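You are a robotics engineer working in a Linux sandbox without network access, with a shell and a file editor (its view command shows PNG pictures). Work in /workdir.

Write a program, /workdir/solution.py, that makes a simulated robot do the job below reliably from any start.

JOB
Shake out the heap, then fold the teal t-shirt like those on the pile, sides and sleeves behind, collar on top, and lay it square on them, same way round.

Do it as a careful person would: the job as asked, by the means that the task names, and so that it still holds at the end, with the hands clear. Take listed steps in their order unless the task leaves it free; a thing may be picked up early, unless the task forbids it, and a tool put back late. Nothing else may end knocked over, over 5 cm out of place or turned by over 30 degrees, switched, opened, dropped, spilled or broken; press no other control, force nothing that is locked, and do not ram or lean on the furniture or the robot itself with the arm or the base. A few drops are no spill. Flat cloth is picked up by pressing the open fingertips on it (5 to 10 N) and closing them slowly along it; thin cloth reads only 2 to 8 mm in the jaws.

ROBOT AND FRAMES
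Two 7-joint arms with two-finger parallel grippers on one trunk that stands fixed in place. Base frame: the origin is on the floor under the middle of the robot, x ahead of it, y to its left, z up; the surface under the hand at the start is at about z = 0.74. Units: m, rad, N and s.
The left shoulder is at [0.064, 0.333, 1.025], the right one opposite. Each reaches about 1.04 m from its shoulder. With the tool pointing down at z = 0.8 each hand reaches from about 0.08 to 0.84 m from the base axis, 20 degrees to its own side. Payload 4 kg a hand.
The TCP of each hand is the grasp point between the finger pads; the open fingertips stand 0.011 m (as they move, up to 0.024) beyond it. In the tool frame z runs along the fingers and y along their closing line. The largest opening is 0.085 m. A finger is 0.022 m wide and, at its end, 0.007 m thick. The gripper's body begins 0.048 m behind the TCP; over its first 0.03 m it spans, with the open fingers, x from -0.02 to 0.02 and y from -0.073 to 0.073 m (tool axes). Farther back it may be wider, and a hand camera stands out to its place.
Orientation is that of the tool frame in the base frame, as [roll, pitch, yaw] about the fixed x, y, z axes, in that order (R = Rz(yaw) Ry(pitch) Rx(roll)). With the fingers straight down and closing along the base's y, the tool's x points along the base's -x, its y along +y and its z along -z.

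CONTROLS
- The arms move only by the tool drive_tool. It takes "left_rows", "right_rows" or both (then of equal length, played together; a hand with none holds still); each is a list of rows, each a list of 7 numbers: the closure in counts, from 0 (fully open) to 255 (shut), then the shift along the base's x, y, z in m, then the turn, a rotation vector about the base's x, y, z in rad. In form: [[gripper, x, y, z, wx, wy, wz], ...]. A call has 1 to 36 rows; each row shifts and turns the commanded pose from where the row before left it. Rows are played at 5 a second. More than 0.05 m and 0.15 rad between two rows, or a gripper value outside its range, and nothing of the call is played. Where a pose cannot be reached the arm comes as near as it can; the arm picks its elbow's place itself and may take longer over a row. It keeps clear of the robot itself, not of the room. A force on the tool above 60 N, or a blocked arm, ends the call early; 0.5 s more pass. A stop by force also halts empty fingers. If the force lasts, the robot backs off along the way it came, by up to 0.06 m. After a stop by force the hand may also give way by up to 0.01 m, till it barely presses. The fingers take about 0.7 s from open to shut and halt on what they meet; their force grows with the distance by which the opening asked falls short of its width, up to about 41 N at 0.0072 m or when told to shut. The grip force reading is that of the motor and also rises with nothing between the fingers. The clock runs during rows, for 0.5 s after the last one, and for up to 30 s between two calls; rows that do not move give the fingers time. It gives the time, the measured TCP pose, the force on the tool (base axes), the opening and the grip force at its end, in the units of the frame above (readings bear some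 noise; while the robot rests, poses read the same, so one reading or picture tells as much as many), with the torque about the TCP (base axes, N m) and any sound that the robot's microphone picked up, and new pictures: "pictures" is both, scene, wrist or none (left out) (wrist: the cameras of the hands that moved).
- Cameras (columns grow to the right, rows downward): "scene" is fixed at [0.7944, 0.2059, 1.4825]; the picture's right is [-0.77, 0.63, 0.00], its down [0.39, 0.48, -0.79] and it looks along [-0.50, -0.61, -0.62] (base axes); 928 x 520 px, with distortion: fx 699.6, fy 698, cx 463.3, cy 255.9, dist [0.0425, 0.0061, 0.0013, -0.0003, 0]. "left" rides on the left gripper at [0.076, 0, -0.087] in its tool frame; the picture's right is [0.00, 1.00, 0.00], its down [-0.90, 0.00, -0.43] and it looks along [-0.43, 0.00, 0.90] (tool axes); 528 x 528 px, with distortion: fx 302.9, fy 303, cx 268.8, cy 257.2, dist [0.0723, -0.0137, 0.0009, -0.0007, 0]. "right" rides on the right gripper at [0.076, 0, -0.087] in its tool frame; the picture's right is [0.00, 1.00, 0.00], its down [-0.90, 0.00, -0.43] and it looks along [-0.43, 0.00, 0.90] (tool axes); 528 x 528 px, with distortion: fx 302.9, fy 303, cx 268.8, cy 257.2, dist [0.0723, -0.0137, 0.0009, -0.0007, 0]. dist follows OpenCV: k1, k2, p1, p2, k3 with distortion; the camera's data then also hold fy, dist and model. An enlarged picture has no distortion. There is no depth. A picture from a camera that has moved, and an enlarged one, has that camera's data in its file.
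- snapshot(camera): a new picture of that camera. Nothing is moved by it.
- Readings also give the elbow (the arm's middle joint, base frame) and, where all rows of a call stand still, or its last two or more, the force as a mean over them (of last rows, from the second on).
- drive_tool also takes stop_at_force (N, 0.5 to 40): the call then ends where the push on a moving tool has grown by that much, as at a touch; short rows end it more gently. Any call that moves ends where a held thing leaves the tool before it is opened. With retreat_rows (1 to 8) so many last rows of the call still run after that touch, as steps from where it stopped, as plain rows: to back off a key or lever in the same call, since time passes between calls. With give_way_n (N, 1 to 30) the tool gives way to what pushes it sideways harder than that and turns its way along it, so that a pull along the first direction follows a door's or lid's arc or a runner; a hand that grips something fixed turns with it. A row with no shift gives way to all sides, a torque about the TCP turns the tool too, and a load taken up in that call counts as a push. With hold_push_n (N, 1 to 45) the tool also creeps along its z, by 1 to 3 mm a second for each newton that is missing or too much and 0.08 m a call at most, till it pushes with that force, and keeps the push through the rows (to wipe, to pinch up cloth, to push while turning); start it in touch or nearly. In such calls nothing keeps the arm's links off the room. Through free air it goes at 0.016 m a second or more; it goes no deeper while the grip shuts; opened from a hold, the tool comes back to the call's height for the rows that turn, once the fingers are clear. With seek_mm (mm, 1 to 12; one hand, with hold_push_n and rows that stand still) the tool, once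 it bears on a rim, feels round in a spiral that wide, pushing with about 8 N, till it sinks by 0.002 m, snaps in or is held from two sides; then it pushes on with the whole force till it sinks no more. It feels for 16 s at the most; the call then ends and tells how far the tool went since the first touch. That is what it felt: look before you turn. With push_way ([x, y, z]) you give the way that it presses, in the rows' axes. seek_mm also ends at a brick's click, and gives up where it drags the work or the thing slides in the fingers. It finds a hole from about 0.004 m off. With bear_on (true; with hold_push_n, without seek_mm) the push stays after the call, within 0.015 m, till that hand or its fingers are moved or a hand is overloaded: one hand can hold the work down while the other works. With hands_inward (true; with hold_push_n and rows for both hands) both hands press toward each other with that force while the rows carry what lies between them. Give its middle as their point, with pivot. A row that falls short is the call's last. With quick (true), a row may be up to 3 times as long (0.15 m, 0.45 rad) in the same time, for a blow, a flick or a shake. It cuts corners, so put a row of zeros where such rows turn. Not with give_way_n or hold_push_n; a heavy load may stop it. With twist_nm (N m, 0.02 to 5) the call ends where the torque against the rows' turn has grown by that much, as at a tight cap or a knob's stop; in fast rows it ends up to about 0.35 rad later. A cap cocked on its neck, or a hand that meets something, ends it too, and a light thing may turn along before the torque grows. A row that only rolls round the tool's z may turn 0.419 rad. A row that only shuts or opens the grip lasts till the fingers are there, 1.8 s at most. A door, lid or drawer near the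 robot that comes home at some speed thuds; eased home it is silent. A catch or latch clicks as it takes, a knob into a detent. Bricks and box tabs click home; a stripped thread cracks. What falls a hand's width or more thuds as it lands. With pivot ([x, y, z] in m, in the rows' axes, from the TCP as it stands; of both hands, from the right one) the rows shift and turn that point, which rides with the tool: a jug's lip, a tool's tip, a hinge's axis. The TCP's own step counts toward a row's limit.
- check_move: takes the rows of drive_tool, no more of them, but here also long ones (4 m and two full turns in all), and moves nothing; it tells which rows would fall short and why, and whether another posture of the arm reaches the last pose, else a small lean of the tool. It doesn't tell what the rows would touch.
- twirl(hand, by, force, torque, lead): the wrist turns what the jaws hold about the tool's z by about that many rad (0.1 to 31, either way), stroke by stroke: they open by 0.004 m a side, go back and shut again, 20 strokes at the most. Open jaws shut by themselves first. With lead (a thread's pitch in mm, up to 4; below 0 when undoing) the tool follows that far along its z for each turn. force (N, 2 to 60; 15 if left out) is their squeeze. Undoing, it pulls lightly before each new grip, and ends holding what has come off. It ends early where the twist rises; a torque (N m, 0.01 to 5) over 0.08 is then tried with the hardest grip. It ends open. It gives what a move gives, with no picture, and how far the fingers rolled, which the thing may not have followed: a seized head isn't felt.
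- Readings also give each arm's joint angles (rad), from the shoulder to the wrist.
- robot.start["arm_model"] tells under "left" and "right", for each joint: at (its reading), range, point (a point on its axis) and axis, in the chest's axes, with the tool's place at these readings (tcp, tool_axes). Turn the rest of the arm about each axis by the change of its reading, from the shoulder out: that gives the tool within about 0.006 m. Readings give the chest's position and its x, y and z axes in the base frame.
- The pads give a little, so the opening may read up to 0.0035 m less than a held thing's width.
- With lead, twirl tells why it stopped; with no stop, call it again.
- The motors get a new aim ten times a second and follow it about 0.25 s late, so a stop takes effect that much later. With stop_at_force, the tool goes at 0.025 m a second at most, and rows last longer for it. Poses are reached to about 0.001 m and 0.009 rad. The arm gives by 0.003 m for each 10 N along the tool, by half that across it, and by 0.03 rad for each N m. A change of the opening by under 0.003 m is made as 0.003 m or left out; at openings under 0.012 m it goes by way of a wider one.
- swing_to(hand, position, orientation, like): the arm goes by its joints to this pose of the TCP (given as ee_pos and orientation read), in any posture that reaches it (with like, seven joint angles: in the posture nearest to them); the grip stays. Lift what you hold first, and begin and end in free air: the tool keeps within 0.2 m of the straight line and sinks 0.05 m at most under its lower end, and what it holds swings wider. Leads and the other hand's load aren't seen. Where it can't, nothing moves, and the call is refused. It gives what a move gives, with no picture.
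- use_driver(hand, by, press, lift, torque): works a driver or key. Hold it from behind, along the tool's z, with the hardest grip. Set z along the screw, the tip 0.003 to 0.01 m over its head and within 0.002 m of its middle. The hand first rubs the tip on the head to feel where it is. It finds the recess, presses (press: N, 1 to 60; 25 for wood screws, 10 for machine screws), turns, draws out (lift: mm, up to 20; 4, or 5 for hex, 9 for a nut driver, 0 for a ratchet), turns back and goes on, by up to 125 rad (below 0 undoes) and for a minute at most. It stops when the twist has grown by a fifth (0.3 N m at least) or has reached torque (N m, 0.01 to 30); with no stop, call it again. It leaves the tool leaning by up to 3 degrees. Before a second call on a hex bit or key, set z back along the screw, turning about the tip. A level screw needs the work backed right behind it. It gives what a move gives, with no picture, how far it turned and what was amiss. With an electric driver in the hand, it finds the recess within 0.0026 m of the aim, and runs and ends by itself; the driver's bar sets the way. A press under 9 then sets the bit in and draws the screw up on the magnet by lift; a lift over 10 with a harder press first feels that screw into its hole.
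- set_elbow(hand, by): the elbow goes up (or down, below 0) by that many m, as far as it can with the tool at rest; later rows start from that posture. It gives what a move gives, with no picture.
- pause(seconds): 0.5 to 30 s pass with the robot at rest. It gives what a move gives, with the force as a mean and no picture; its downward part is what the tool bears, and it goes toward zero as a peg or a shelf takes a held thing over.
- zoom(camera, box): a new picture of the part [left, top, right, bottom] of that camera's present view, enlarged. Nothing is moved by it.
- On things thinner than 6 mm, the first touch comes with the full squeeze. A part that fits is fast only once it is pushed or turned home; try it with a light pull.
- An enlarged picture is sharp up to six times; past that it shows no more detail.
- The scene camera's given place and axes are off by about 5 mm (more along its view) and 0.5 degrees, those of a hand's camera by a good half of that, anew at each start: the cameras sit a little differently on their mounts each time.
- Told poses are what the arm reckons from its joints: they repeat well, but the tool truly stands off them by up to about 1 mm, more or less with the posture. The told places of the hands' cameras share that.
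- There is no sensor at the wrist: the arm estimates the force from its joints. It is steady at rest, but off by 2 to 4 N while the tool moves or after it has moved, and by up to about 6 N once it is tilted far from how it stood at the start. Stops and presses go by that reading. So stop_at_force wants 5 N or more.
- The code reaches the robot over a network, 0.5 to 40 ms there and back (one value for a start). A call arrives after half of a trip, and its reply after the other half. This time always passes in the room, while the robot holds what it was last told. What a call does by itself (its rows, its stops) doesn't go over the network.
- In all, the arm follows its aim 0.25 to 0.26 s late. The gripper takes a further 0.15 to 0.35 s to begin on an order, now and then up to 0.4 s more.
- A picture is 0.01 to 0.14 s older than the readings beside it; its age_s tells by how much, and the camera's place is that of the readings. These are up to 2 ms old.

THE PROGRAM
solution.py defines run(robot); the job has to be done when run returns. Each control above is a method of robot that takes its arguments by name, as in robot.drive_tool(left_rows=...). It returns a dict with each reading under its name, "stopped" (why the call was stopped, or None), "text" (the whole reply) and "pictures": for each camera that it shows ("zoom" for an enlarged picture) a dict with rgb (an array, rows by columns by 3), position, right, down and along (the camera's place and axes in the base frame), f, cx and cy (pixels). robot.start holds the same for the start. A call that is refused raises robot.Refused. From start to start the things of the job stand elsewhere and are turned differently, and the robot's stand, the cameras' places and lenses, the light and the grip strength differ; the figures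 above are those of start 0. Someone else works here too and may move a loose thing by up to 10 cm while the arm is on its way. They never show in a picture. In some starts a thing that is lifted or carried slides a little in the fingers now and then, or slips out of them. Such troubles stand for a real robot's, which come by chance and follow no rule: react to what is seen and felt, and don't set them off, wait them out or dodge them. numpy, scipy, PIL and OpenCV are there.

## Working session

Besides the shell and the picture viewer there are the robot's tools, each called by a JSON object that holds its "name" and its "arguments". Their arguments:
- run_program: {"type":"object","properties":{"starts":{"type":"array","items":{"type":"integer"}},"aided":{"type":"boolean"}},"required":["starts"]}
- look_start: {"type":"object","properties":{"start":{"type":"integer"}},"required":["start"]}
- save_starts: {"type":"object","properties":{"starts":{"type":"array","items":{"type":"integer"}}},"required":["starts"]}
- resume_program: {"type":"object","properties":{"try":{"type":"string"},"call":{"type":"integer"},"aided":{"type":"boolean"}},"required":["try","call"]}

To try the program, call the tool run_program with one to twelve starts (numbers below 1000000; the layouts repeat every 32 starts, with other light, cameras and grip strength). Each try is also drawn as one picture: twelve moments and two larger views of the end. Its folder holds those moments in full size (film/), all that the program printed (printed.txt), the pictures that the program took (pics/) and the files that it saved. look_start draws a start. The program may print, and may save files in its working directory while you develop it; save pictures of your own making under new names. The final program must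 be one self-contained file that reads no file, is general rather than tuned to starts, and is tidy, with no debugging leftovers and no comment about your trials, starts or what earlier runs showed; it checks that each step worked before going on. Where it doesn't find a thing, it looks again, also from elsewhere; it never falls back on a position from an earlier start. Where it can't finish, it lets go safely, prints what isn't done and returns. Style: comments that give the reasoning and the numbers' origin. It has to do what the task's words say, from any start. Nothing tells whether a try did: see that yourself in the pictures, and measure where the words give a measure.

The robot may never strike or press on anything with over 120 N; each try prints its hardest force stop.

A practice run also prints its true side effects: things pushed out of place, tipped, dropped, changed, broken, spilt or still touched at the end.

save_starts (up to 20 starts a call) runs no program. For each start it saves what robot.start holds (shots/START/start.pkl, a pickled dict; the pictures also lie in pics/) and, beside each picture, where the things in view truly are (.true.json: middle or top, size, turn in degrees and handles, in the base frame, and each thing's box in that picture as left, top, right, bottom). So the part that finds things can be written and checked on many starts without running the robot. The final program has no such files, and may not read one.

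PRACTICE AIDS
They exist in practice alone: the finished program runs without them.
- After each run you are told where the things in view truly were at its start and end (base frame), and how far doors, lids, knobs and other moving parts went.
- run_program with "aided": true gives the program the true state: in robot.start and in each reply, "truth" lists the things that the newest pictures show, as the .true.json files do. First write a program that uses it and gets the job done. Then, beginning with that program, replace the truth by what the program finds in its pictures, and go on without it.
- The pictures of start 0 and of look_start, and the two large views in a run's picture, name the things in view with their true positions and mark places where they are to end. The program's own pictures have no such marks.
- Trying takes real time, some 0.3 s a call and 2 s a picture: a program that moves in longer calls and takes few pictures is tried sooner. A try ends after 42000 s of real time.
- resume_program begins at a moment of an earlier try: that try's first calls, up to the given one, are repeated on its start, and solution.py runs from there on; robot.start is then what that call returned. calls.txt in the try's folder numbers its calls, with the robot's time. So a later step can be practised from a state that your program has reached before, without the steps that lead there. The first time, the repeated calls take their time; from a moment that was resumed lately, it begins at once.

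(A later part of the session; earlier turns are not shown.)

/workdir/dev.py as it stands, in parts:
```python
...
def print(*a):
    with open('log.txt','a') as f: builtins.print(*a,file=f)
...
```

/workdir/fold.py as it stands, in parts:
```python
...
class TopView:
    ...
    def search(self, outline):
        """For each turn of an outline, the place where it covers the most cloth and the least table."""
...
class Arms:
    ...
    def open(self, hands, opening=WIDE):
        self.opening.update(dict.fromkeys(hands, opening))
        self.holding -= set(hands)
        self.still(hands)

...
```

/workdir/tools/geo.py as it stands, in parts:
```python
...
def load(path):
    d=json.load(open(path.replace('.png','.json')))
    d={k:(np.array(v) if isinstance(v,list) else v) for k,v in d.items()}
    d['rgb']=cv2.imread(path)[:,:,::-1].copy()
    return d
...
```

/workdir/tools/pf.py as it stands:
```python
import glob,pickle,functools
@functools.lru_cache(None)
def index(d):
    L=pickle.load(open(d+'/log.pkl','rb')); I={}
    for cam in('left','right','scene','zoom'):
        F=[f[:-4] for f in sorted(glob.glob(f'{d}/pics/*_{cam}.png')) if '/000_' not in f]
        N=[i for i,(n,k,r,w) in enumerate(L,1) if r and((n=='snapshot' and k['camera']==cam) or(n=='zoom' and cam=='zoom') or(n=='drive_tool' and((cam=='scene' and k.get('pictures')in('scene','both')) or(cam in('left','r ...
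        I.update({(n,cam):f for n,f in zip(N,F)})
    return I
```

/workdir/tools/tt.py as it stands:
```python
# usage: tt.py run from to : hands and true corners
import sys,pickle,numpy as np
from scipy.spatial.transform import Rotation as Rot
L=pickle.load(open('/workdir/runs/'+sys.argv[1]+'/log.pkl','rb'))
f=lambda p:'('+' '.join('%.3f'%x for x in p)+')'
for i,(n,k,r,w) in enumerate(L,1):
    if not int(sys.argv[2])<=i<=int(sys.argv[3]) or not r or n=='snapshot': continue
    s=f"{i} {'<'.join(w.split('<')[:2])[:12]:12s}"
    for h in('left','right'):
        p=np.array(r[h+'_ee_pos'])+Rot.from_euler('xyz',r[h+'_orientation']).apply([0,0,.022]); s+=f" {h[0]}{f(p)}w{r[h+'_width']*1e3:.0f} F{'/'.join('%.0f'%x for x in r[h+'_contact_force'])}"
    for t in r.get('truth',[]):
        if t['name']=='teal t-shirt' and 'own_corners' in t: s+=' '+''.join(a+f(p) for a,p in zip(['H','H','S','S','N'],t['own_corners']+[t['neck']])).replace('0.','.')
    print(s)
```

View /workdir/v/a.png

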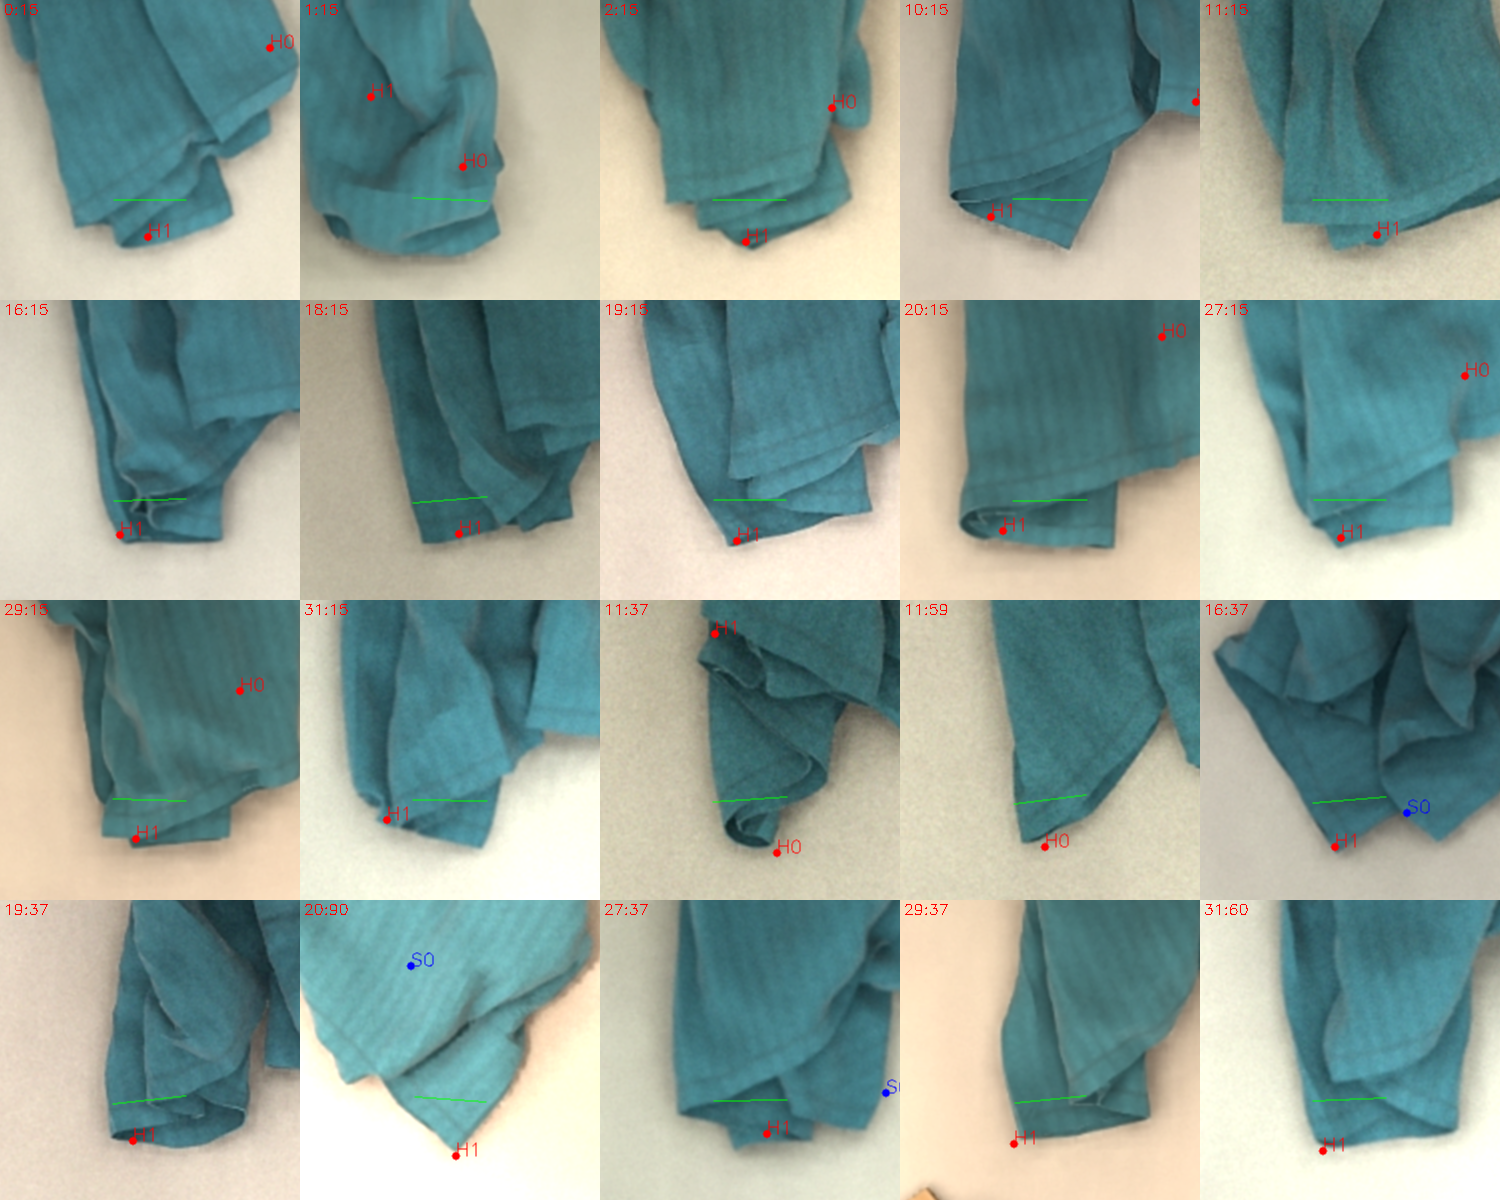

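```bash
cd /workdir
cat sim/cloth.py; cat sim/render.py | head -60
```

```text
import numpy as np, cv2
from scipy.spatial import Delaunay
from jit import *
# half outline (u right, v up from hem); flag: the edge that starts here is a seam
HALF=[((0,0),0),((.23,0),1),((.23,.385),1),((.255,.358),0),((.347,.47),1),((.222,.572),1),((.085,.605),1),((.072,.622),0),((.04,.61),0),((0,.606),0)]
def outline():
    P=[p for p,_ in HALF]; S=[s for _,s in HALF]
    return np.array(P+[(-x,y) for x,y in P[-2:0:-1]]),S[:-1]+S[-2::-1]
def mesh(h,layers):
    P,S=outline(); Bp=[];seam=[]
    for i in range(len(P)):
        a,b=P[i],P[(i+1)%len(P)]; n=max(1,round(np.linalg.norm(b-a)/h))
        for k in range(n): Bp.append(a+(b-a)*k/n); seam.append(S[i] or (k==0 and S[i-1]))
    c=(P*1000).astype(np.float32); rng=np.random.default_rng(0)
    G=np.array([(x+h/2*(j%2),y) for j,y in enumerate(np.arange(0,.65,h*.866)) for x in np.arange(-.4,.4,h)])+rng.normal(0,h*.03,2)
    G=np.array([g for g in G if cv2.pointPolygonTest(c,tuple(g*1000),True)>h*550])
    U=np.vstack([Bp,G]); T=Delaunay(U).simplices
    T=np.array([t for t in T if cv2.pointPolygonTest(c,tuple(U[t].mean(0)*1000),True)>0.3]); nb=len(Bp)
    for _ in range(5):
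        A=np.zeros_like(U);C=np.zeros(len(U))
        for a,b in((0,1),(1,2),(2,0),(1,0),(2,1),(0,2)): np.add.at(A,T[:,a],U[T[:,b]]); np.add.at(C,T[:,a],1)
        U[nb:]=(A/C[:,None])[nb:]
    side=np.zeros(len(U)); tl=np.ones(len(T))
    if layers==2:
        sh=np.zeros(len(U),bool); sh[:nb]=seam; m=np.arange(len(U)); m[~sh]=len(U)+np.arange((~sh).sum())
        side=np.r_[np.where(sh,0,1),-np.ones((~sh).sum())]; U=np.vstack([U,U[~sh]]); tl=np.r_[tl,-tl]; T=np.vstack([T,m[T]])
    return U,T.astype(np.int32),side,tl
@jit
def build(X:V,U:V,T:I,n:int,nt:int,head:I,nxt:I,Pv:I,Pt:I,Ps:D,r:float,near:float,cell:float,cap:int):
    for i in range(32768): head[i]=-1
    for i in range(n):
        p=X[i]/cell; k=(int(p.x)&31)+((int(p.y)&31)<<5)+((int(p.z)&31)<<10); nxt[i]=head[k]; head[k]=i
    m=0
    for t in range(nt):
        ia=T[3*t]; ib=T[3*t+1]; ic=T[3*t+2]; a=X[ia]; b=X[ib]; c=X[ic]
        lo=(min(a,b,c)-r)/cell; hi=(max(a,b,c)+r)/cell; mid=(a+b+c)/3; um=(U[ia]+U[ib]+U[ic])/3
        R=sqrt(max(sq(a-mid),sq(b-mid),sq(c-mid)))+r; R=R*R; N=cross(b-a,c-a); N=N/(norm(N)+1e-12)
        ea=cross(N,b-a); ea=ea/(norm(ea)+1e-12); eb=cross(N,c-b); eb=eb/(norm(eb)+1e-12); ec=cross(N,a-c); ec=ec/(norm(ec)+1e-12)
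        for z in range(int(lo.z),int(hi.z)+1):
            for y in range(int(lo.y),int(hi.y)+1):
                for x in range(int(lo.x),int(hi.x)+1):
                    i=head[(x&31)+((y&31)<<5)+((z&31)<<10)]
                    while i>=0:
                        p=X[i]
                        if sq(p-mid)<R and sq(U[i]-um)>near*near and i!=ia and i!=ib and i!=ic:
                            d=dot(p-a,N)
                            if abs(d)<r and min(dot(p-a,ea),dot(p-b,eb),dot(p-c,ec))>-0.55*r and m<cap:
                                Pv[m]=i; Pt[m]=t; Ps[m]=1.0
                                if d<0: Ps[m]=-1.0
                                m+=1
                        i=nxt[i]
    return m
@jit
def near_boxes(X:V,n:int,Bx:V,nb:int,L:I,r:float):
    m=0
    for b in range(nb):
        c=Bx[8*b]; u=Bx[8*b+1]; v=Bx[8*b+2]; w=Bx[8*b+3]; h=Bx[8*b+4]; R=norm(h)+r+Bx[8*b+6].x
        for i in range(n):
            p=X[i]-c
            if sq(p)<R*R:
                q=max(abs(vec(dot(p,u),dot(p,v),dot(p,w)))-h,0.0)
                if norm(q)<r+Bx[8*b+6].x: L[2*m]=i; L[2*m+1]=b; m+=1
    return m
@jit
def sub(X:V,O:V,Ve:V,Ac:V,X0:V,W:D,n:int,E:I,L:D,ne:int,Q:I,K:V,nq:int,T:I,Pv:I,Pt:I,Ps:D,m:int,Bx:V,nb:int,BL:I,mb:int,
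        dt:float,drag:float,soft:float,th:float,mu:float,mus:float,lo:float,hi:float,bd:float,count:int,lim:float,M:D):
    for it in range(count):
        if it%2==0:
            for i in range(n): Ac[i]=vec(0,0,0); O[i]=X[i]+bd*Ve[i]
            for q in range(nq):
                a=Q[4*q]; b=Q[4*q+1]; c=Q[4*q+2]; d=Q[4*q+3]; k=K[q]; k0=k.x; k1=k.y; k2=k.z; k3=k.w
                f=k0*O[a]+k1*O[b]+k2*O[c]+k3*O[d]
                Ac[a]-=k0*f; Ac[b]-=k1*f; Ac[c]-=k2*f; Ac[d]-=k3*f
        g=vec(0,0,-9.81*dt); dd=1-drag*dt
        for i in range(n):
            O[i]=X[i]
            if W[i]>0: X[i]+=dt*(Ve[i]*dd+g+Ac[i]*(dt*W[i]))
            else: X[i]+=dt*Ve[i]
        for e in range(ne):
            a=E[2*e]; b=E[2*e+1]; p=X[a]-X[b]; s=1-L[e]/(norm(p)+1e-9); wa=W[a]; wb=W[b]
            p=p*(max(s,max(s,-1.0)*soft)/(wa+wb+1e-9)); X[a]-=wa*p; X[b]+=wb*p
        for j in range(m):
            i=Pv[j]; t=3*Pt[j]; a=T[t]; b=T[t+1]; c=T[t+2]; A=X[a]; u=X[b]-A; v=X[c]-A; p=X[i]-A
            N=cross(u,v); n2=sq(N)+1e-18; N1=N*(Ps[j]/sqrt(n2)); s=dot(p,N1)
            if s>th: continue
            pn=cross(N,p)/n2; wb=dot(pn,v)*-1; wc=dot(pn,u); wb=wb*-1; wc=wc*-1; wa=1-wb-wc; mn=min(wa,wb,wc)
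            if mn<-0.12:
                if s<0: Ps[j]=-Ps[j]
                continue
            wa=max(wa,0); wb=max(wb,0); wc=max(wc,0); f=1/(wa+wb+wc); wa*=f; wb*=f; wc*=f
            den=W[i]+wa*wa*W[a]+wb*wb*W[b]+wc*wc*W[c]
            if den<0.05: continue
            s=min(th-s,0.0003); rel=X[i]-O[i]-wa*(A-O[a])-wb*(X[b]-O[b])-wc*(X[c]-O[c]); vn=dot(rel,N1)
            s=min(s,max(0.00004-vn,0.0)); rel-=N1*vn
            f=(N1*s-rel*min(1.0,mus*s/(norm(rel)+1e-12)))/den
            X[i]+=f*W[i]; X[a]-=f*(wa*W[a]); X[b]-=f*(wb*W[b]); X[c]-=f*(wc*W[c])
        for b in range(nb): Bx[8*b]+=Bx[8*b+5]*dt
        for j in range(mb):
            i=BL[2*j]; b=8*BL[2*j+1]
            if W[i]==0: continue
            p=X[i]-Bx[b]; u=Bx[b+1]; v=Bx[b+2]; w=Bx[b+3]; h=Bx[b+4]; l=vec(dot(p,u),dot(p,v),dot(p,w))
            o=l-max(min(l,h),-h); s=norm(o); R=Bx[b+6].x
            if s<R:
                if s<1e-9: N1=p/(norm(p)+1e-9)
                else: N1=(o.x*u+o.y*v+o.z*w)/s
                rel=X[i]-O[i]-Bx[b+5]*dt; vn=dot(rel,N1); s=min(R-s,max(0.00006-vn,0.0)); rel-=N1*vn
                X[i]+=N1*s-rel*min(1.0,Bx[b+6].y*s/(norm(rel)+1e-12))
        far=0.0; vm=0.0
        for i in range(n):
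            p=X[i]; p2=max(min(p,hi),lo); o=p2-p; s=sq(o)
            if s>0 and W[i]>0:
                rel=p2-O[i]; rel-=o*(dot(rel,o)/s); p=p2-rel*min(1.0,mu*sqrt(s)/(norm(rel)+1e-12)); X[i]=p
            Ve[i]=(p-O[i])/dt; far=max(far,sq(p-X0[i])); vm+=sq(Ve[i])
        M[0]=sqrt(vm/n)
        if far>lim*lim: return -(it+1)
    return count
def v4(a): return np.ascontiguousarray(np.pad(np.asarray(a,float),((0,0),(0,4-np.shape(a)[1]))))
class Cloth:
    def __init__(s,h=0.0115,layers=1,c=0.02,mu=0.6,mus=0.45,drag=2.5,soft=0.03,dt=0.0004):
        s.h,s.layers,s.mu,s.mus,s.drag,s.soft,s.dt=h,layers,mu,mus,drag,soft,dt
        U,T,side,s.tl=mesh(h,layers); s.U,s.T,s.n,s.side=U,np.ascontiguousarray(T),len(U),side; s.th=0.003 if layers==1 else 0.002
        s.U4=v4(np.c_[U,side*h]); ed={}
        for k,t in enumerate(T):
            for i in range(3): ed.setdefault(tuple(sorted((t[i],t[(i+1)%3]))),[]).append((t[(i+2)%3],s.tl[k]))
        E=np.array(list(ed)); used=[set() for _ in U]; col=[]
        for a,b in E: k=min(set(range(20))-used[a]-used[b]); used[a].add(k); used[b].add(k); col.append(k)
        s.E=np.ascontiguousarray(E[np.argsort(col,kind='stable')],np.int32); s.L=np.linalg.norm(U[s.E[:,0]]-U[s.E[:,1]],axis=1)
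        Q=np.array([(*e,o[0][0],o[1][0]) for e,o in ed.items() if len(o)==2 and o[0][1]==o[1][1]]); Q=Q[np.random.default_rng(0).permutation(len(Q))]
        cr=lambda a,b:abs(a[:,0]*b[:,1]-a[:,1]*b[:,0]); cot=lambda a,b:(a*b).sum(1)/cr(a,b); x0,x1,x2,x3=(U[Q[:,i]] for i in range(4))
        c01,c02,c03,c04=cot(x1-x0,x2-x0),cot(x1-x0,x3-x0),cot(x0-x1,x2-x1),cot(x0-x1,x3-x1); A=(cr(x1-x0,x2-x0)+cr(x1-x0,x3-x0))/2
        s.K=np.ascontiguousarray(np.stack([c03+c04,c01+c02,-c01-c03,-c02-c04],1)*np.sqrt(9.81*c**3/(.866*h*h)/np.maximum(A,.6*h*h))[:,None]); s.Q=np.ascontiguousarray(Q,np.int32)
        s.X=v4(np.c_[U,0.745+side*s.th/2]); s.O=s.X.copy(); s.X0=s.X.copy(); s.Ve=0*s.X; s.Ac=0*s.X; s.W=np.ones(s.n); s.M=np.zeros(1)
        s.head=np.zeros(32768,np.int32); s.nxt=np.zeros(s.n,np.int32); s.cap=120000
        s.Pv=np.zeros(s.cap,np.int32); s.Pt=s.Pv.copy(); s.Ps=np.zeros(s.cap); s.BL=np.zeros(40*s.n,np.int32); s.m=-1; s.age=0
        s.lo=[-9,-9,0.7415]; s.hi=[9,9,9]
    def idx(s,u,v): return int(np.argmin(np.linalg.norm(s.U-[u,v],axis=1)))
    def step(s,t,Bx):
        k=round(t/s.dt); mb=near_boxes(s.X,s.n,Bx,len(Bx),s.BL,0.02)
        while k>0:
            if s.m<0: s.m=build(s.X,s.U4,s.T,s.n,len(s.T),s.head,s.nxt,s.Pv,s.Pt,s.Ps,s.th+0.004,1.25*s.h,0.016,s.cap); s.X0[:]=s.X
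            r=sub(s.X,s.O,s.Ve,s.Ac,s.X0,s.W,s.n,s.E,s.L,len(s.L),s.Q,s.K,len(s.Q),s.T,s.Pv,s.Pt,s.Ps,s.m,Bx,len(Bx),s.BL,mb,s.dt,s.drag,s.soft,s.th,s.mu,s.mus,s.lo,s.hi,0.004,k,0.003,s.M)
            if r<0: s.m=-1
            k-=abs(r)
def box(c,R,half,r,mu=0.5,vel=(0,0,0)): return v4([c,R[:,0],R[:,1],R[:,2],half,vel,[r,mu,0],[0,0,0]])
import numpy as np, cv2
from jit import *
from cloth import v4
@jit
def raster(P:V,A:V,T:I,nt:int,Z:D,Out:V,Id:I,w:int,h:int,id0:int):
    for t in range(nt):
        ia=T[3*t]; ib=T[3*t+1]; ic=T[3*t+2]; a=P[ia]; b=P[ib]; c=P[ic]; lo=min(a,b,c); hi=max(a,b,c)
        if lo.z<=0: continue
        d=cross(b-a,c-a).z
        if abs(d)<1e-9: continue
        for y in range(max(int(lo.y)+1,0),min(int(hi.y)+1,h)):
            for x in range(max(int(lo.x)+1,0),min(int(hi.x)+1,w)):
                p=vec(x,y,0); wa=cross(b-p,c-p).z/d; wb=cross(c-p,a-p).z/d; wc=1-wa-wb
                if min(wa,wb,wc)<-1e-6: continue
                wa*=a.z; wb*=b.z; wc*=c.z; z=wa+wb+wc; k=y*w+x
                if z>Z[k]:
                    Z[k]=z; Out[k]=(A[ia]*wa+A[ib]*wb+A[ic]*wc)/z; Id[k]=id0
                    if d>0: Id[k]=id0+1
TEAL=np.array([52,112,122.])
def texture(front):
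    im=np.zeros((700,800,3),np.uint8); im[:]=TEAL; px=lambda u,v:(int(400+u*1000),int(660-v*1000)); top=.622
    cv2.ellipse(im,px(0,top),(72,88 if front else 28),0,0,180,tuple(TEAL*.8),7)
    if front:
        cv2.rectangle(im,px(-.067,top-.185),px(.067,top-.322),(240,185,35),-1)
        for u in(-.062,.062):
            for v in(.228,.283): cv2.rectangle(im,px(u-.019,top-v+.015),px(u+.019,top-v-.015),(225,225,225),-1)
        cv2.rectangle(im,px(-.018,top-.245),px(.018,top-.265),(50,50,50),-1); cv2.putText(im,'MAKE IT',px(-.066,top-.355),0,1.05,(225,225,225),4)
    return im
TEX=[texture(1),texture(0)]
CUBE=np.array([[x,y,z] for x in(-1,1) for y in(-1,1) for z in(-1,1)],float)
FACES=[(0,1,3,2),(4,6,7,5),(0,4,5,1),(2,3,7,6),(0,2,6,4),(1,5,7,3)]
QT=np.array([[0,1,2],[0,2,3]],np.int32); _rays={}
def draw(cam,w,h,world,boxes,real=True):
    R=np.stack([cam['right'],cam['down'],cam['along']]); o=np.array(cam['position']); f,fy,cx,cy=cam['f'],cam.get('fy',cam['f']),cam['cx'],cam['cy']
    u,v=np.meshgrid(np.arange(w),np.arange(h)); ray=np.stack([(u-cx)/f,(v-cy)/fy,np.ones_like(u)],-1)@R
    with np.errstate(all='ignore'):
        t=np.stack([(0.74-o[2])/ray[...,2],(world.wall-o[1])/ray[...,1],(world.back-o[0])/ray[...,0]],-1); t[~(t>0)]=50
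    if not real: t[...,1:]=50
    k=t.argmin(-1); t=t.min(-1); P=o+ray*t[...,None]; img=np.array([[200,190,172],[196,196,188],[190,190,184.]])[k]
    img[(k==0)&(P[...,0]<world.near)]=70; img[(k==0)&((P[...,1]<world.wall)|(P[...,0]>world.back))]=130
    if not real: img[(k==0)&((P[...,0]%0.1<0.002)|(P[...,1]%0.1<0.002))]*=0.85
    Z=np.ascontiguousarray(1/t); Out=np.zeros((h,w,4)); Id=np.zeros((h,w),np.int32); L=np.array([-.2,.25,.95])
    def put(X,A,T,i):
        c=(X-o)@R.T; z=np.where(c[:,2]>0.02,1/np.maximum(c[:,2],0.02),-1)
        raster(v4(np.c_[c[:,0]*z*f+cx,c[:,1]*z*fy+cy,z]),v4(A),np.ascontiguousarray(T),len(T),Z,Out,Id,w,h,i)
    for c,Rb,half,col in boxes:
        X=c+(CUBE*half)@Rb.T
        for j,q in enumerate(FACES): put(X[list(q)],np.tile(np.array(col,float)*(.6+.4*abs(Rb[:,j//2]@L)),(4,1)),QT,1)
    for X,U,T,tl in world.meshes():
        N=np.zeros_like(X); n=np.cross(X[T[:,1]]-X[T[:,0]],X[T[:,2]]-X[T[:,0]])
        for j in range(3): np.add.at(N,T[:,j],n)
        N/=np.linalg.norm(N,axis=1)[:,None]+1e-12; A=np.c_[U,.55+.48*abs(N@L)]
        put(X,A,T[tl>0],3)
        if (tl<0).any(): put(X,A,T[tl<0],5)
    m=(Id==1)|(Id==2); img[m]=Out[m,:3]
    for tex,m in zip(TEX,(Id==3,Id>3)):
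        a=Out[m]; img[m]=tex[np.clip(660-a[:,1]*1000,0,699).astype(int),np.clip(400+a[:,0]*1000,0,799).astype(int)]*a[:,2:3]
    D=(1/Z).astype(np.float32); ao=np.zeros_like(D)
    for r in(2,5,9):
        for dx,dy in((r,0),(-r,0),(0,r),(0,-r)): ao+=np.clip(np.minimum(D-np.roll(D,(dy,dx),(0,1)),0.02)+np.minimum(D-np.roll(D,(-dy,-dx),(0,1)),0.02)*(abs(D-np.roll(D,(-dy,-dx),(0,1)))<0.02),0,0.012)
```

```bash
cd /workdir; python - <<'E'
import pickle,glob,numpy as np,re
# how long do rows with a grip change and small shifts last?
for d in sorted(glob.glob('runs/01[013]_*'))[::1]:
    try: L=pickle.load(open(d+'/log.pkl','rb'))
    except: continue
    t0=0; prev={}
    for i,x in enumerate(L,1):
        n,k,r=x[:3]
        if not r: continue
        if n=='drive_tool' and d[5:8]=='013' and len(x)>3 and x[3].startswith('shut') and d.endswith(('t0','t10','t18')):
            h=[h for h in('left','right') if h+'_rows' in k][0]; print(d[5:],i,len(k[h+'_rows']),round(r['time']-t0,1),prev.get(h),r[h+'_width'])
        for h in('left','right'):
            if h+'_width' in r: prev[h]=r[h+'_width']
        t0=r.get('time',t0)
E
python - <<'E'
import pickle
L=pickle.load(open('/workdir/runs/013_start0/log.pkl','rb')); print(L[18][2]['text'][:1500]); print(L[41][2]['text'][:300])
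E
tail -5 runs/013_start18/log.txt | cut -c1-200; grep -h -o "drive_tool\[[0-9]*\] [a-z_]*<[a-z_]*.*(+[0-9]*)" runs/013_*/log.txt | python -c "
import sys,re,collections,numpy as np
D=collections.defaultdict(list)
for l in sys.stdin:
    D['<'.join(l.split()[1].split('<')[:2])].append(int(re.search(r'\(\+(\d+)',l)[1]))
for k,v in D.items(): print(k,len(v),int(np.mean(v)),max(v))"
```

```text
013_start0 9 4 6.2 0.0852 0.0072
013_start0 19 4 6.1 0.0129 0.0063
013_start0 31 4 6.1 0.0135 0.006
013_start0 42 4 2.1 0.0123 0.0051
013_start0 53 4 6.1 0.0132 0.0069
013_start0 65 4 2.3 0.0123 0.0045
013_start0 79 4 2.3 0.0852 0.0027
013_start0 89 4 6.1 0.0129 0.0057
013_start10 9 4 3.3 0.0851 0.0099
013_start10 19 4 1.8 0.0147 0.008
013_start10 30 4 6.1 0.0136 0.0064
013_start10 44 4 6.2 0.0125 0.0051
013_start10 62 4 6.2 0.0131 0.0048
013_start10 78 4 2.1 0.0131 0.0072
013_start18 9 4 3.5 0.0852 0.0075
013_start18 19 4 2.2 0.0123 0.0044
013_start18 30 4 2.2 0.014 0.004
013_start18 44 4 6.2 0.0123 0.0052
013_start18 62 4 6.2 0.0127 0.0064
time: 53.7
left_ee_pos: [0.6322, -0.216, 0.7698]
left_orientation: [3.14, -0.302, -0.764]
left_contact_force: [-3.4, -2.4, 9.1]
left_moment: [0.11, -0.93, 0.17]
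left_width: 0.0063
left_gripper_force: 21.3
left_joint angles: [0.738, 1.25, -0.08, 0.625, 0.087, 0.967, -0.026]
left_elbow: [0.359, 0.0661, 1.1581]
right_ee_pos: [0.8615, -0.4342, 1.0485]
right_orientation: [3.135, -0.573, -0.125]
right_contact_force: [0.3, -1.3, -1.7]
right_moment: [0.12, 0.05, 0.17]
right_width: 0.0069
right_gripper_force: 14.7
right_joint angles: [-0.124, 0.888, 0.021, 0.625, -0.016, 1.056, 0.009]
right_elbow: [0.383, -0.376, 1.2901]
left joints allow a turn about the tool's z of: [3.316, -3.316]
chest position: [-0.0002, 0.0, 1.0247]
chest axes: [[1.0, 0.0, 0.0002], [0.0, 1.0, 0.0], [-0.0002, 0.0, 1.0]]
time: 106.8
left_ee_pos: [0.7783, -0.2388, 0.7684]
left_orientation: [3.131, -0.773, -0.675]
left_contact_force: [-4.3, -2.9, 7.7]
left_moment: [-0.41, -0.86, 0.36]
left_width: 0.0051
left_gripper_force: 40.9
left_joint angles: [0.628, 1.363, -0.129, 0.616, 0.173, 0.394, -0.058]
left_elbow: [0.396, 
    T [[0.641, 0.018, 0.747], [0.588, -0.348, 0.744], [0.451, -0.415, 0.752], [0.622, 0.006, 0.759]] [0.662, -0.224, 0.742] 0.44 0.826
#78 drive_tool[1] still<pinch<pinch<fold_onto_pile<step t=168.1 wall=8641(+147) stop=None
    l [0.3261, -0.2572, 0.7671] w 0.0133 F [-0.3, -1.4, 10.0] q [1.1, 1.06, -0.11, 1.03, 0.11, 1.04, -0.96] e [0.23, 0.01, 1.23]
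    r [0.5197, -0.3021, 0.7682] w 0.014 F [-2.8, 0.1, 10.0] q [0.08, 0.73, 0.03, 1.81, -0.04, 0.59, -0.27] e [0.34, -0.31, 1.34]
    T [[0.637, 0.013, 0.745], [0.587, -0.348, 0.746], [0.451, -0.415, 0.75], [0.62, 0.001, 0.756]] [0.66, -0.232, 0.742] 0.42 0.826
unpark<survey 12 5 9
move<grasp 42 15 58
shut<grasp 19 203 435
move<trail 236 179 466
move<shake 70 147 334
move<pinch 74 134 374
still<pinch 153 115 455
shut<pinch 68 283 561
still<open 69 141 346
pinch<pinch 4 103 183
move<let_go 21 115 199
move<look 19 23 57
move<lay 16 153 245
move<carry 48 133 266
move<release 16 50 102
move<take_sleeve 7 119 232
move<follow 4 183 213
move<take_extreme 1 6 6
```

```bash
cd /workdir; python - <<'E'
import pickle,glob,numpy as np
def tr(r):
    for t in r.get('truth',[]):
        if t['name']=='teal t-shirt' and 'own_corners' in t: return np.array(t['own_corners']+[t['neck']])
for d in sorted(glob.glob('runs/013_*')):
    L=pickle.load(open(d+'/log.pkl','rb')); s=''
    for i,(n,k,r,w) in enumerate(L):
        if 'shake<trail' in w and r and tr(r) is not None and tr(L[i-1][2]) is not None:
            h=[h for h in('left','right') if h+'_rows' in k][0]; a=L[i-1][2][h+'_ee_pos'][2]-tr(L[i-1][2])[:,2]; b=r[h+'_ee_pos'][2]-tr(r)[:,2]; j=abs(b-a).argmax()
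            low=tr(r)[b.argmax()]; s+=f" {(b-a)[j]:+.2f}[{np.linalg.norm(low[:2]-r[h+'_ee_pos'][:2]):.2f}]"
    print(d[5:],s)
E
cd tools; python tt.py 013_start16 44 49;  python tt.py 013_start19 35 37; python tt.py 013_start19 44 48; python tt.py 013_start11 57 59; python tt.py 013_start1 9 15;python tt.py 013_start0 9 15
```

```text
013_start0  +0.00[0.08] +0.02[0.04] +0.01[0.08] +0.02[0.05] +0.01[0.11] +0.00[0.01]
013_start1  +0.01[0.08] +0.02[0.08] +0.00[0.06] +0.02[0.11] +0.00[0.13] +0.01[0.06]
013_start10  +0.01[0.05] +0.17[0.07]
013_start11  +0.01[0.04] +0.26[0.05] +0.01[0.10] +0.02[0.11] +0.01[0.10]
013_start16  +0.01[0.06] +0.02[0.06] +0.01[0.15] +0.03[0.08] +0.01[0.07]
013_start18  +0.01[0.11] +0.01[0.07]
013_start19  +0.02[0.07] +0.02[0.08] +0.01[0.11] +0.02[0.12] +0.01[0.04]
013_start2  +0.01[0.05] +0.01[0.11] +0.04[0.06] +0.02[0.11] +0.02[0.11] +0.01[0.09]
013_start20  +0.01[0.05] +0.03[0.03] +0.02[0.07] +0.01[0.08] +0.01[0.03] +0.01[0.08]
013_start27  +0.02[0.10] +0.01[0.08] +0.01[0.08] +0.02[0.05] +0.02[0.07] +0.01[0.05]
013_start29  +0.02[0.09] +0.02[0.06] +0.01[0.09]
013_start31  +0.01[0.08] +0.02[0.06] +0.06[0.03] +0.02[0.07] +0.01[0.08] +0.02[0.08] +0.03[0.04]
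44 move<trail   l(0.651 -0.075 1.139)w3 F-0/2/-0 r(0.681 -0.383 1.150)w85 F1/-0/-2 H(.739 -.203 .829)H(.640 -.056 1.133)S(.527 -.227 .745)S(.771 -.171 .776)N(.661 -.188 .770)
45 move<trail   l(0.560 -0.043 1.549)w3 F0/0/0 r(0.681 -0.383 1.150)w85 F2/-0/-2 H(.524 .027 1.125)H(.556 -.030 1.528)S(.494 -.050 1.013)S(.628 .065 .804)N(.518 -.035 .876)
46 move<shake   l(0.560 -0.042 1.551)w3 F-1/0/-1 r(0.681 -0.383 1.150)w85 F0/0/-1 H(.551 .035 1.115)H(.554 -.030 1.529)S(.534 -.048 1.002)S(.618 .004 .780)N(.533 -.058 .856)
47 move<trail   l(0.634 -0.081 1.392)w3 F0/1/0 r(0.680 -0.383 1.150)w85 F-1/-1/-1 H(.678 -.016 .952)H(.624 -.066 1.373)S(.553 -.094 .848)S(.658 -.078 .748)N(.531 -.180 .743)
48 move<trail   l(0.879 0.049 1.190)w3 F-0/0/2 r(0.515 -0.144 1.050)w85 F0/-0/-2 H(.960 .083 .749)H(.863 .060 1.171)S(.701 -.037 .741)S(.661 -.078 .744)N(.555 -.171 .745)
35 move<trail   l(0.510 0.270 1.137)w85 F0/0/-1 r(0.729 -0.187 1.348)w5 F0/1/-0 H(.765 -.172 .860)H(.726 -.028 .745)S(.714 -.150 .752)S(.705 -.192 1.345)N(.757 -.251 1.057)
36 move<trail   l(0.579 -0.041 1.050)w85 F0/1/-0 r(0.873 -0.327 1.190)w5 F1/-0/-0 H(.784 -.238 .762)H(.728 -.029 .745)S(.704 -.159 .746)S(.849 -.327 1.188)N(.846 -.328 .895)
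44 move<trail   l(0.560 -0.014 1.550)w4 F-2/2/-2 r(0.681 -0.354 1.150)w85 F-0/2/2 H(.561 .076 1.124)H(.567 -.013 1.533)S(.616 .047 1.010)S(.578 -.056 .771)N(.448 .041 .878)
45 move<shake   l(0.560 -0.015 1.551)w4 F-2/2/-1 r(0.680 -0.354 1.150)w85 F1/1/-1 H(.575 .062 1.119)H(.564 -.014 1.525)S(.608 .057 .995)S(.599 -.106 .777)N(.478 -.015 .856)
46 move<trail   l(0.636 -0.052 1.392)w4 F-2/2/-0 r(0.680 -0.355 1.150)w85 F-0/1/0 H(.700 -.003 .964)H(.634 -.047 1.367)S(.730 -.073 .840)S(.588 -.167 .741)N(.500 -.076 .752)
47 move<trail   l(0.877 0.076 1.190)w4 F-1/1/-0 r(0.515 -0.116 1.050)w85 F0/1/-0 H(.798 .085 .757)H(.874 .079 1.165)S(.773 .018 .742)S(.589 -.166 .741)N(.512 -.042 .750)
57 move<trail   l(0.510 0.229 1.138)w85 F0/0/-2 r(0.729 -0.204 1.347)w4 F-1/4/-4 H(.652 -.017 .744)H(.721 -.129 .843)S(.708 -.208 1.339)S(.632 -.183 .743)N(.781 -.269 1.034)
58 move<trail   l(0.579 -0.059 1.051)w85 F0/2/1 r(0.874 -0.346 1.190)w4 F0/5/-2 H(.679 -.011 .744)H(.800 -.166 .769)S(.853 -.344 1.183)S(.632 -.180 .743)N(.875 -.364 .865)
9 shut<grasp   l(0.499 0.126 1.150)w85 F-2/-0/1 r(0.623 -0.492 0.822)w8 F2/-1/1 H(.502 -.505 .742)H(.541 -.509 .741)S(.542 -.578 .775)S(.536 -.567 .745)N(.679 -.501 .805)
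10 move<trail   l(0.500 0.127 1.150)w85 F-1/0/1 r(0.591 -0.347 1.148)w8 F1/-0/-1 H(.527 -.422 .748)H(.561 -.382 .785)S(.655 -.424 .846)S(.571 -.400 1.012)N(.641 -.337 1.052)
11 move<trail   l(0.500 0.127 1.150)w85 F-1/-2/1 r(0.559 -0.203 1.550)w8 F0/-1/-2 H(.610 -.219 1.122)H(.624 -.163 1.187)S(.674 -.218 1.264)S(.600 -.248 1.401)N(.614 -.161 1.485)
12 move<shake   l(0.500 0.127 1.150)w85 F-0/-2/2 r(0.561 -0.203 1.550)w8 F-0/-3/-4 H(.595 -.272 1.121)H(.614 -.195 1.172)S(.662 -.229 1.252)S(.580 -.258 1.399)N(.607 -.168 1.479)
13 move<trail   l(0.501 0.127 1.150)w85 F-2/-1/1 r(0.677 -0.326 1.231)w8 F1/-2/-3 H(.650 -.400 .810)H(.720 -.386 .859)S(.749 -.402 .920)S(.623 -.386 1.091)N(.715 -.315 1.133)
14 move<trail   l(0.578 -0.231 1.050)w85 F-1/-1/2 r(0.874 -0.515 1.032)w8 F-1/-1/-2 H(.722 -.470 .741)H(.803 -.461 .741)S(.881 -.575 .741)S(.818 -.553 .882)N(.918 -.515 .940)
9 shut<grasp   l(0.499 0.205 1.150)w85 F-2/-1/-0 r(0.644 -0.376 0.822)w7 F0/-0/-1 H(.525 -.353 .742)H(.561 -.368 .741)S(.539 -.434 .771)S(.536 -.422 .744)N(.694 -.392 .803)
10 move<trail   l(0.500 0.205 1.150)w85 F-1/-2/-1 r(0.601 -0.250 1.149)w7 F1/-2/-3 H(.528 -.352 .748)H(.581 -.342 .741)S(.692 -.270 .741)S(.554 -.311 .999)N(.634 -.250 1.049)
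11 move<trail   l(0.500 0.205 1.150)w85 F-2/-2/0 r(0.561 -0.125 1.549)w7 F1/-0/-4 H(.575 -.140 1.103)H(.607 -.094 .995)S(.639 -.150 1.148)S(.569 -.159 1.370)N(.612 -.111 1.466)
12 move<shake   l(0.500 0.205 1.150)w85 F-3/-0/-0 r(0.559 -0.126 1.551)w7 F0/-1/-2 H(.586 -.145 1.106)H(.606 -.089 .993)S(.647 -.147 1.150)S(.574 -.158 1.372)N(.611 -.112 1.469)
13 move<trail   l(0.500 0.206 1.149)w85 F-2/-2/-1 r(0.677 -0.247 1.233)w7 F1/-1/-2 H(.639 -.336 .803)H(.605 -.194 .751)S(.768 -.343 .820)S(.616 -.315 1.081)N(.715 -.254 1.128)
14 move<trail   l(0.580 -0.152 1.051)w85 F-2/-3/-1 r(0.873 -0.435 1.031)w7 F0/-1/-1 H(.653 -.348 .742)H(.618 -.200 .745)S(.780 -.401 .741)S(.805 -.453 .866)N(.902 -.434 .928)
```

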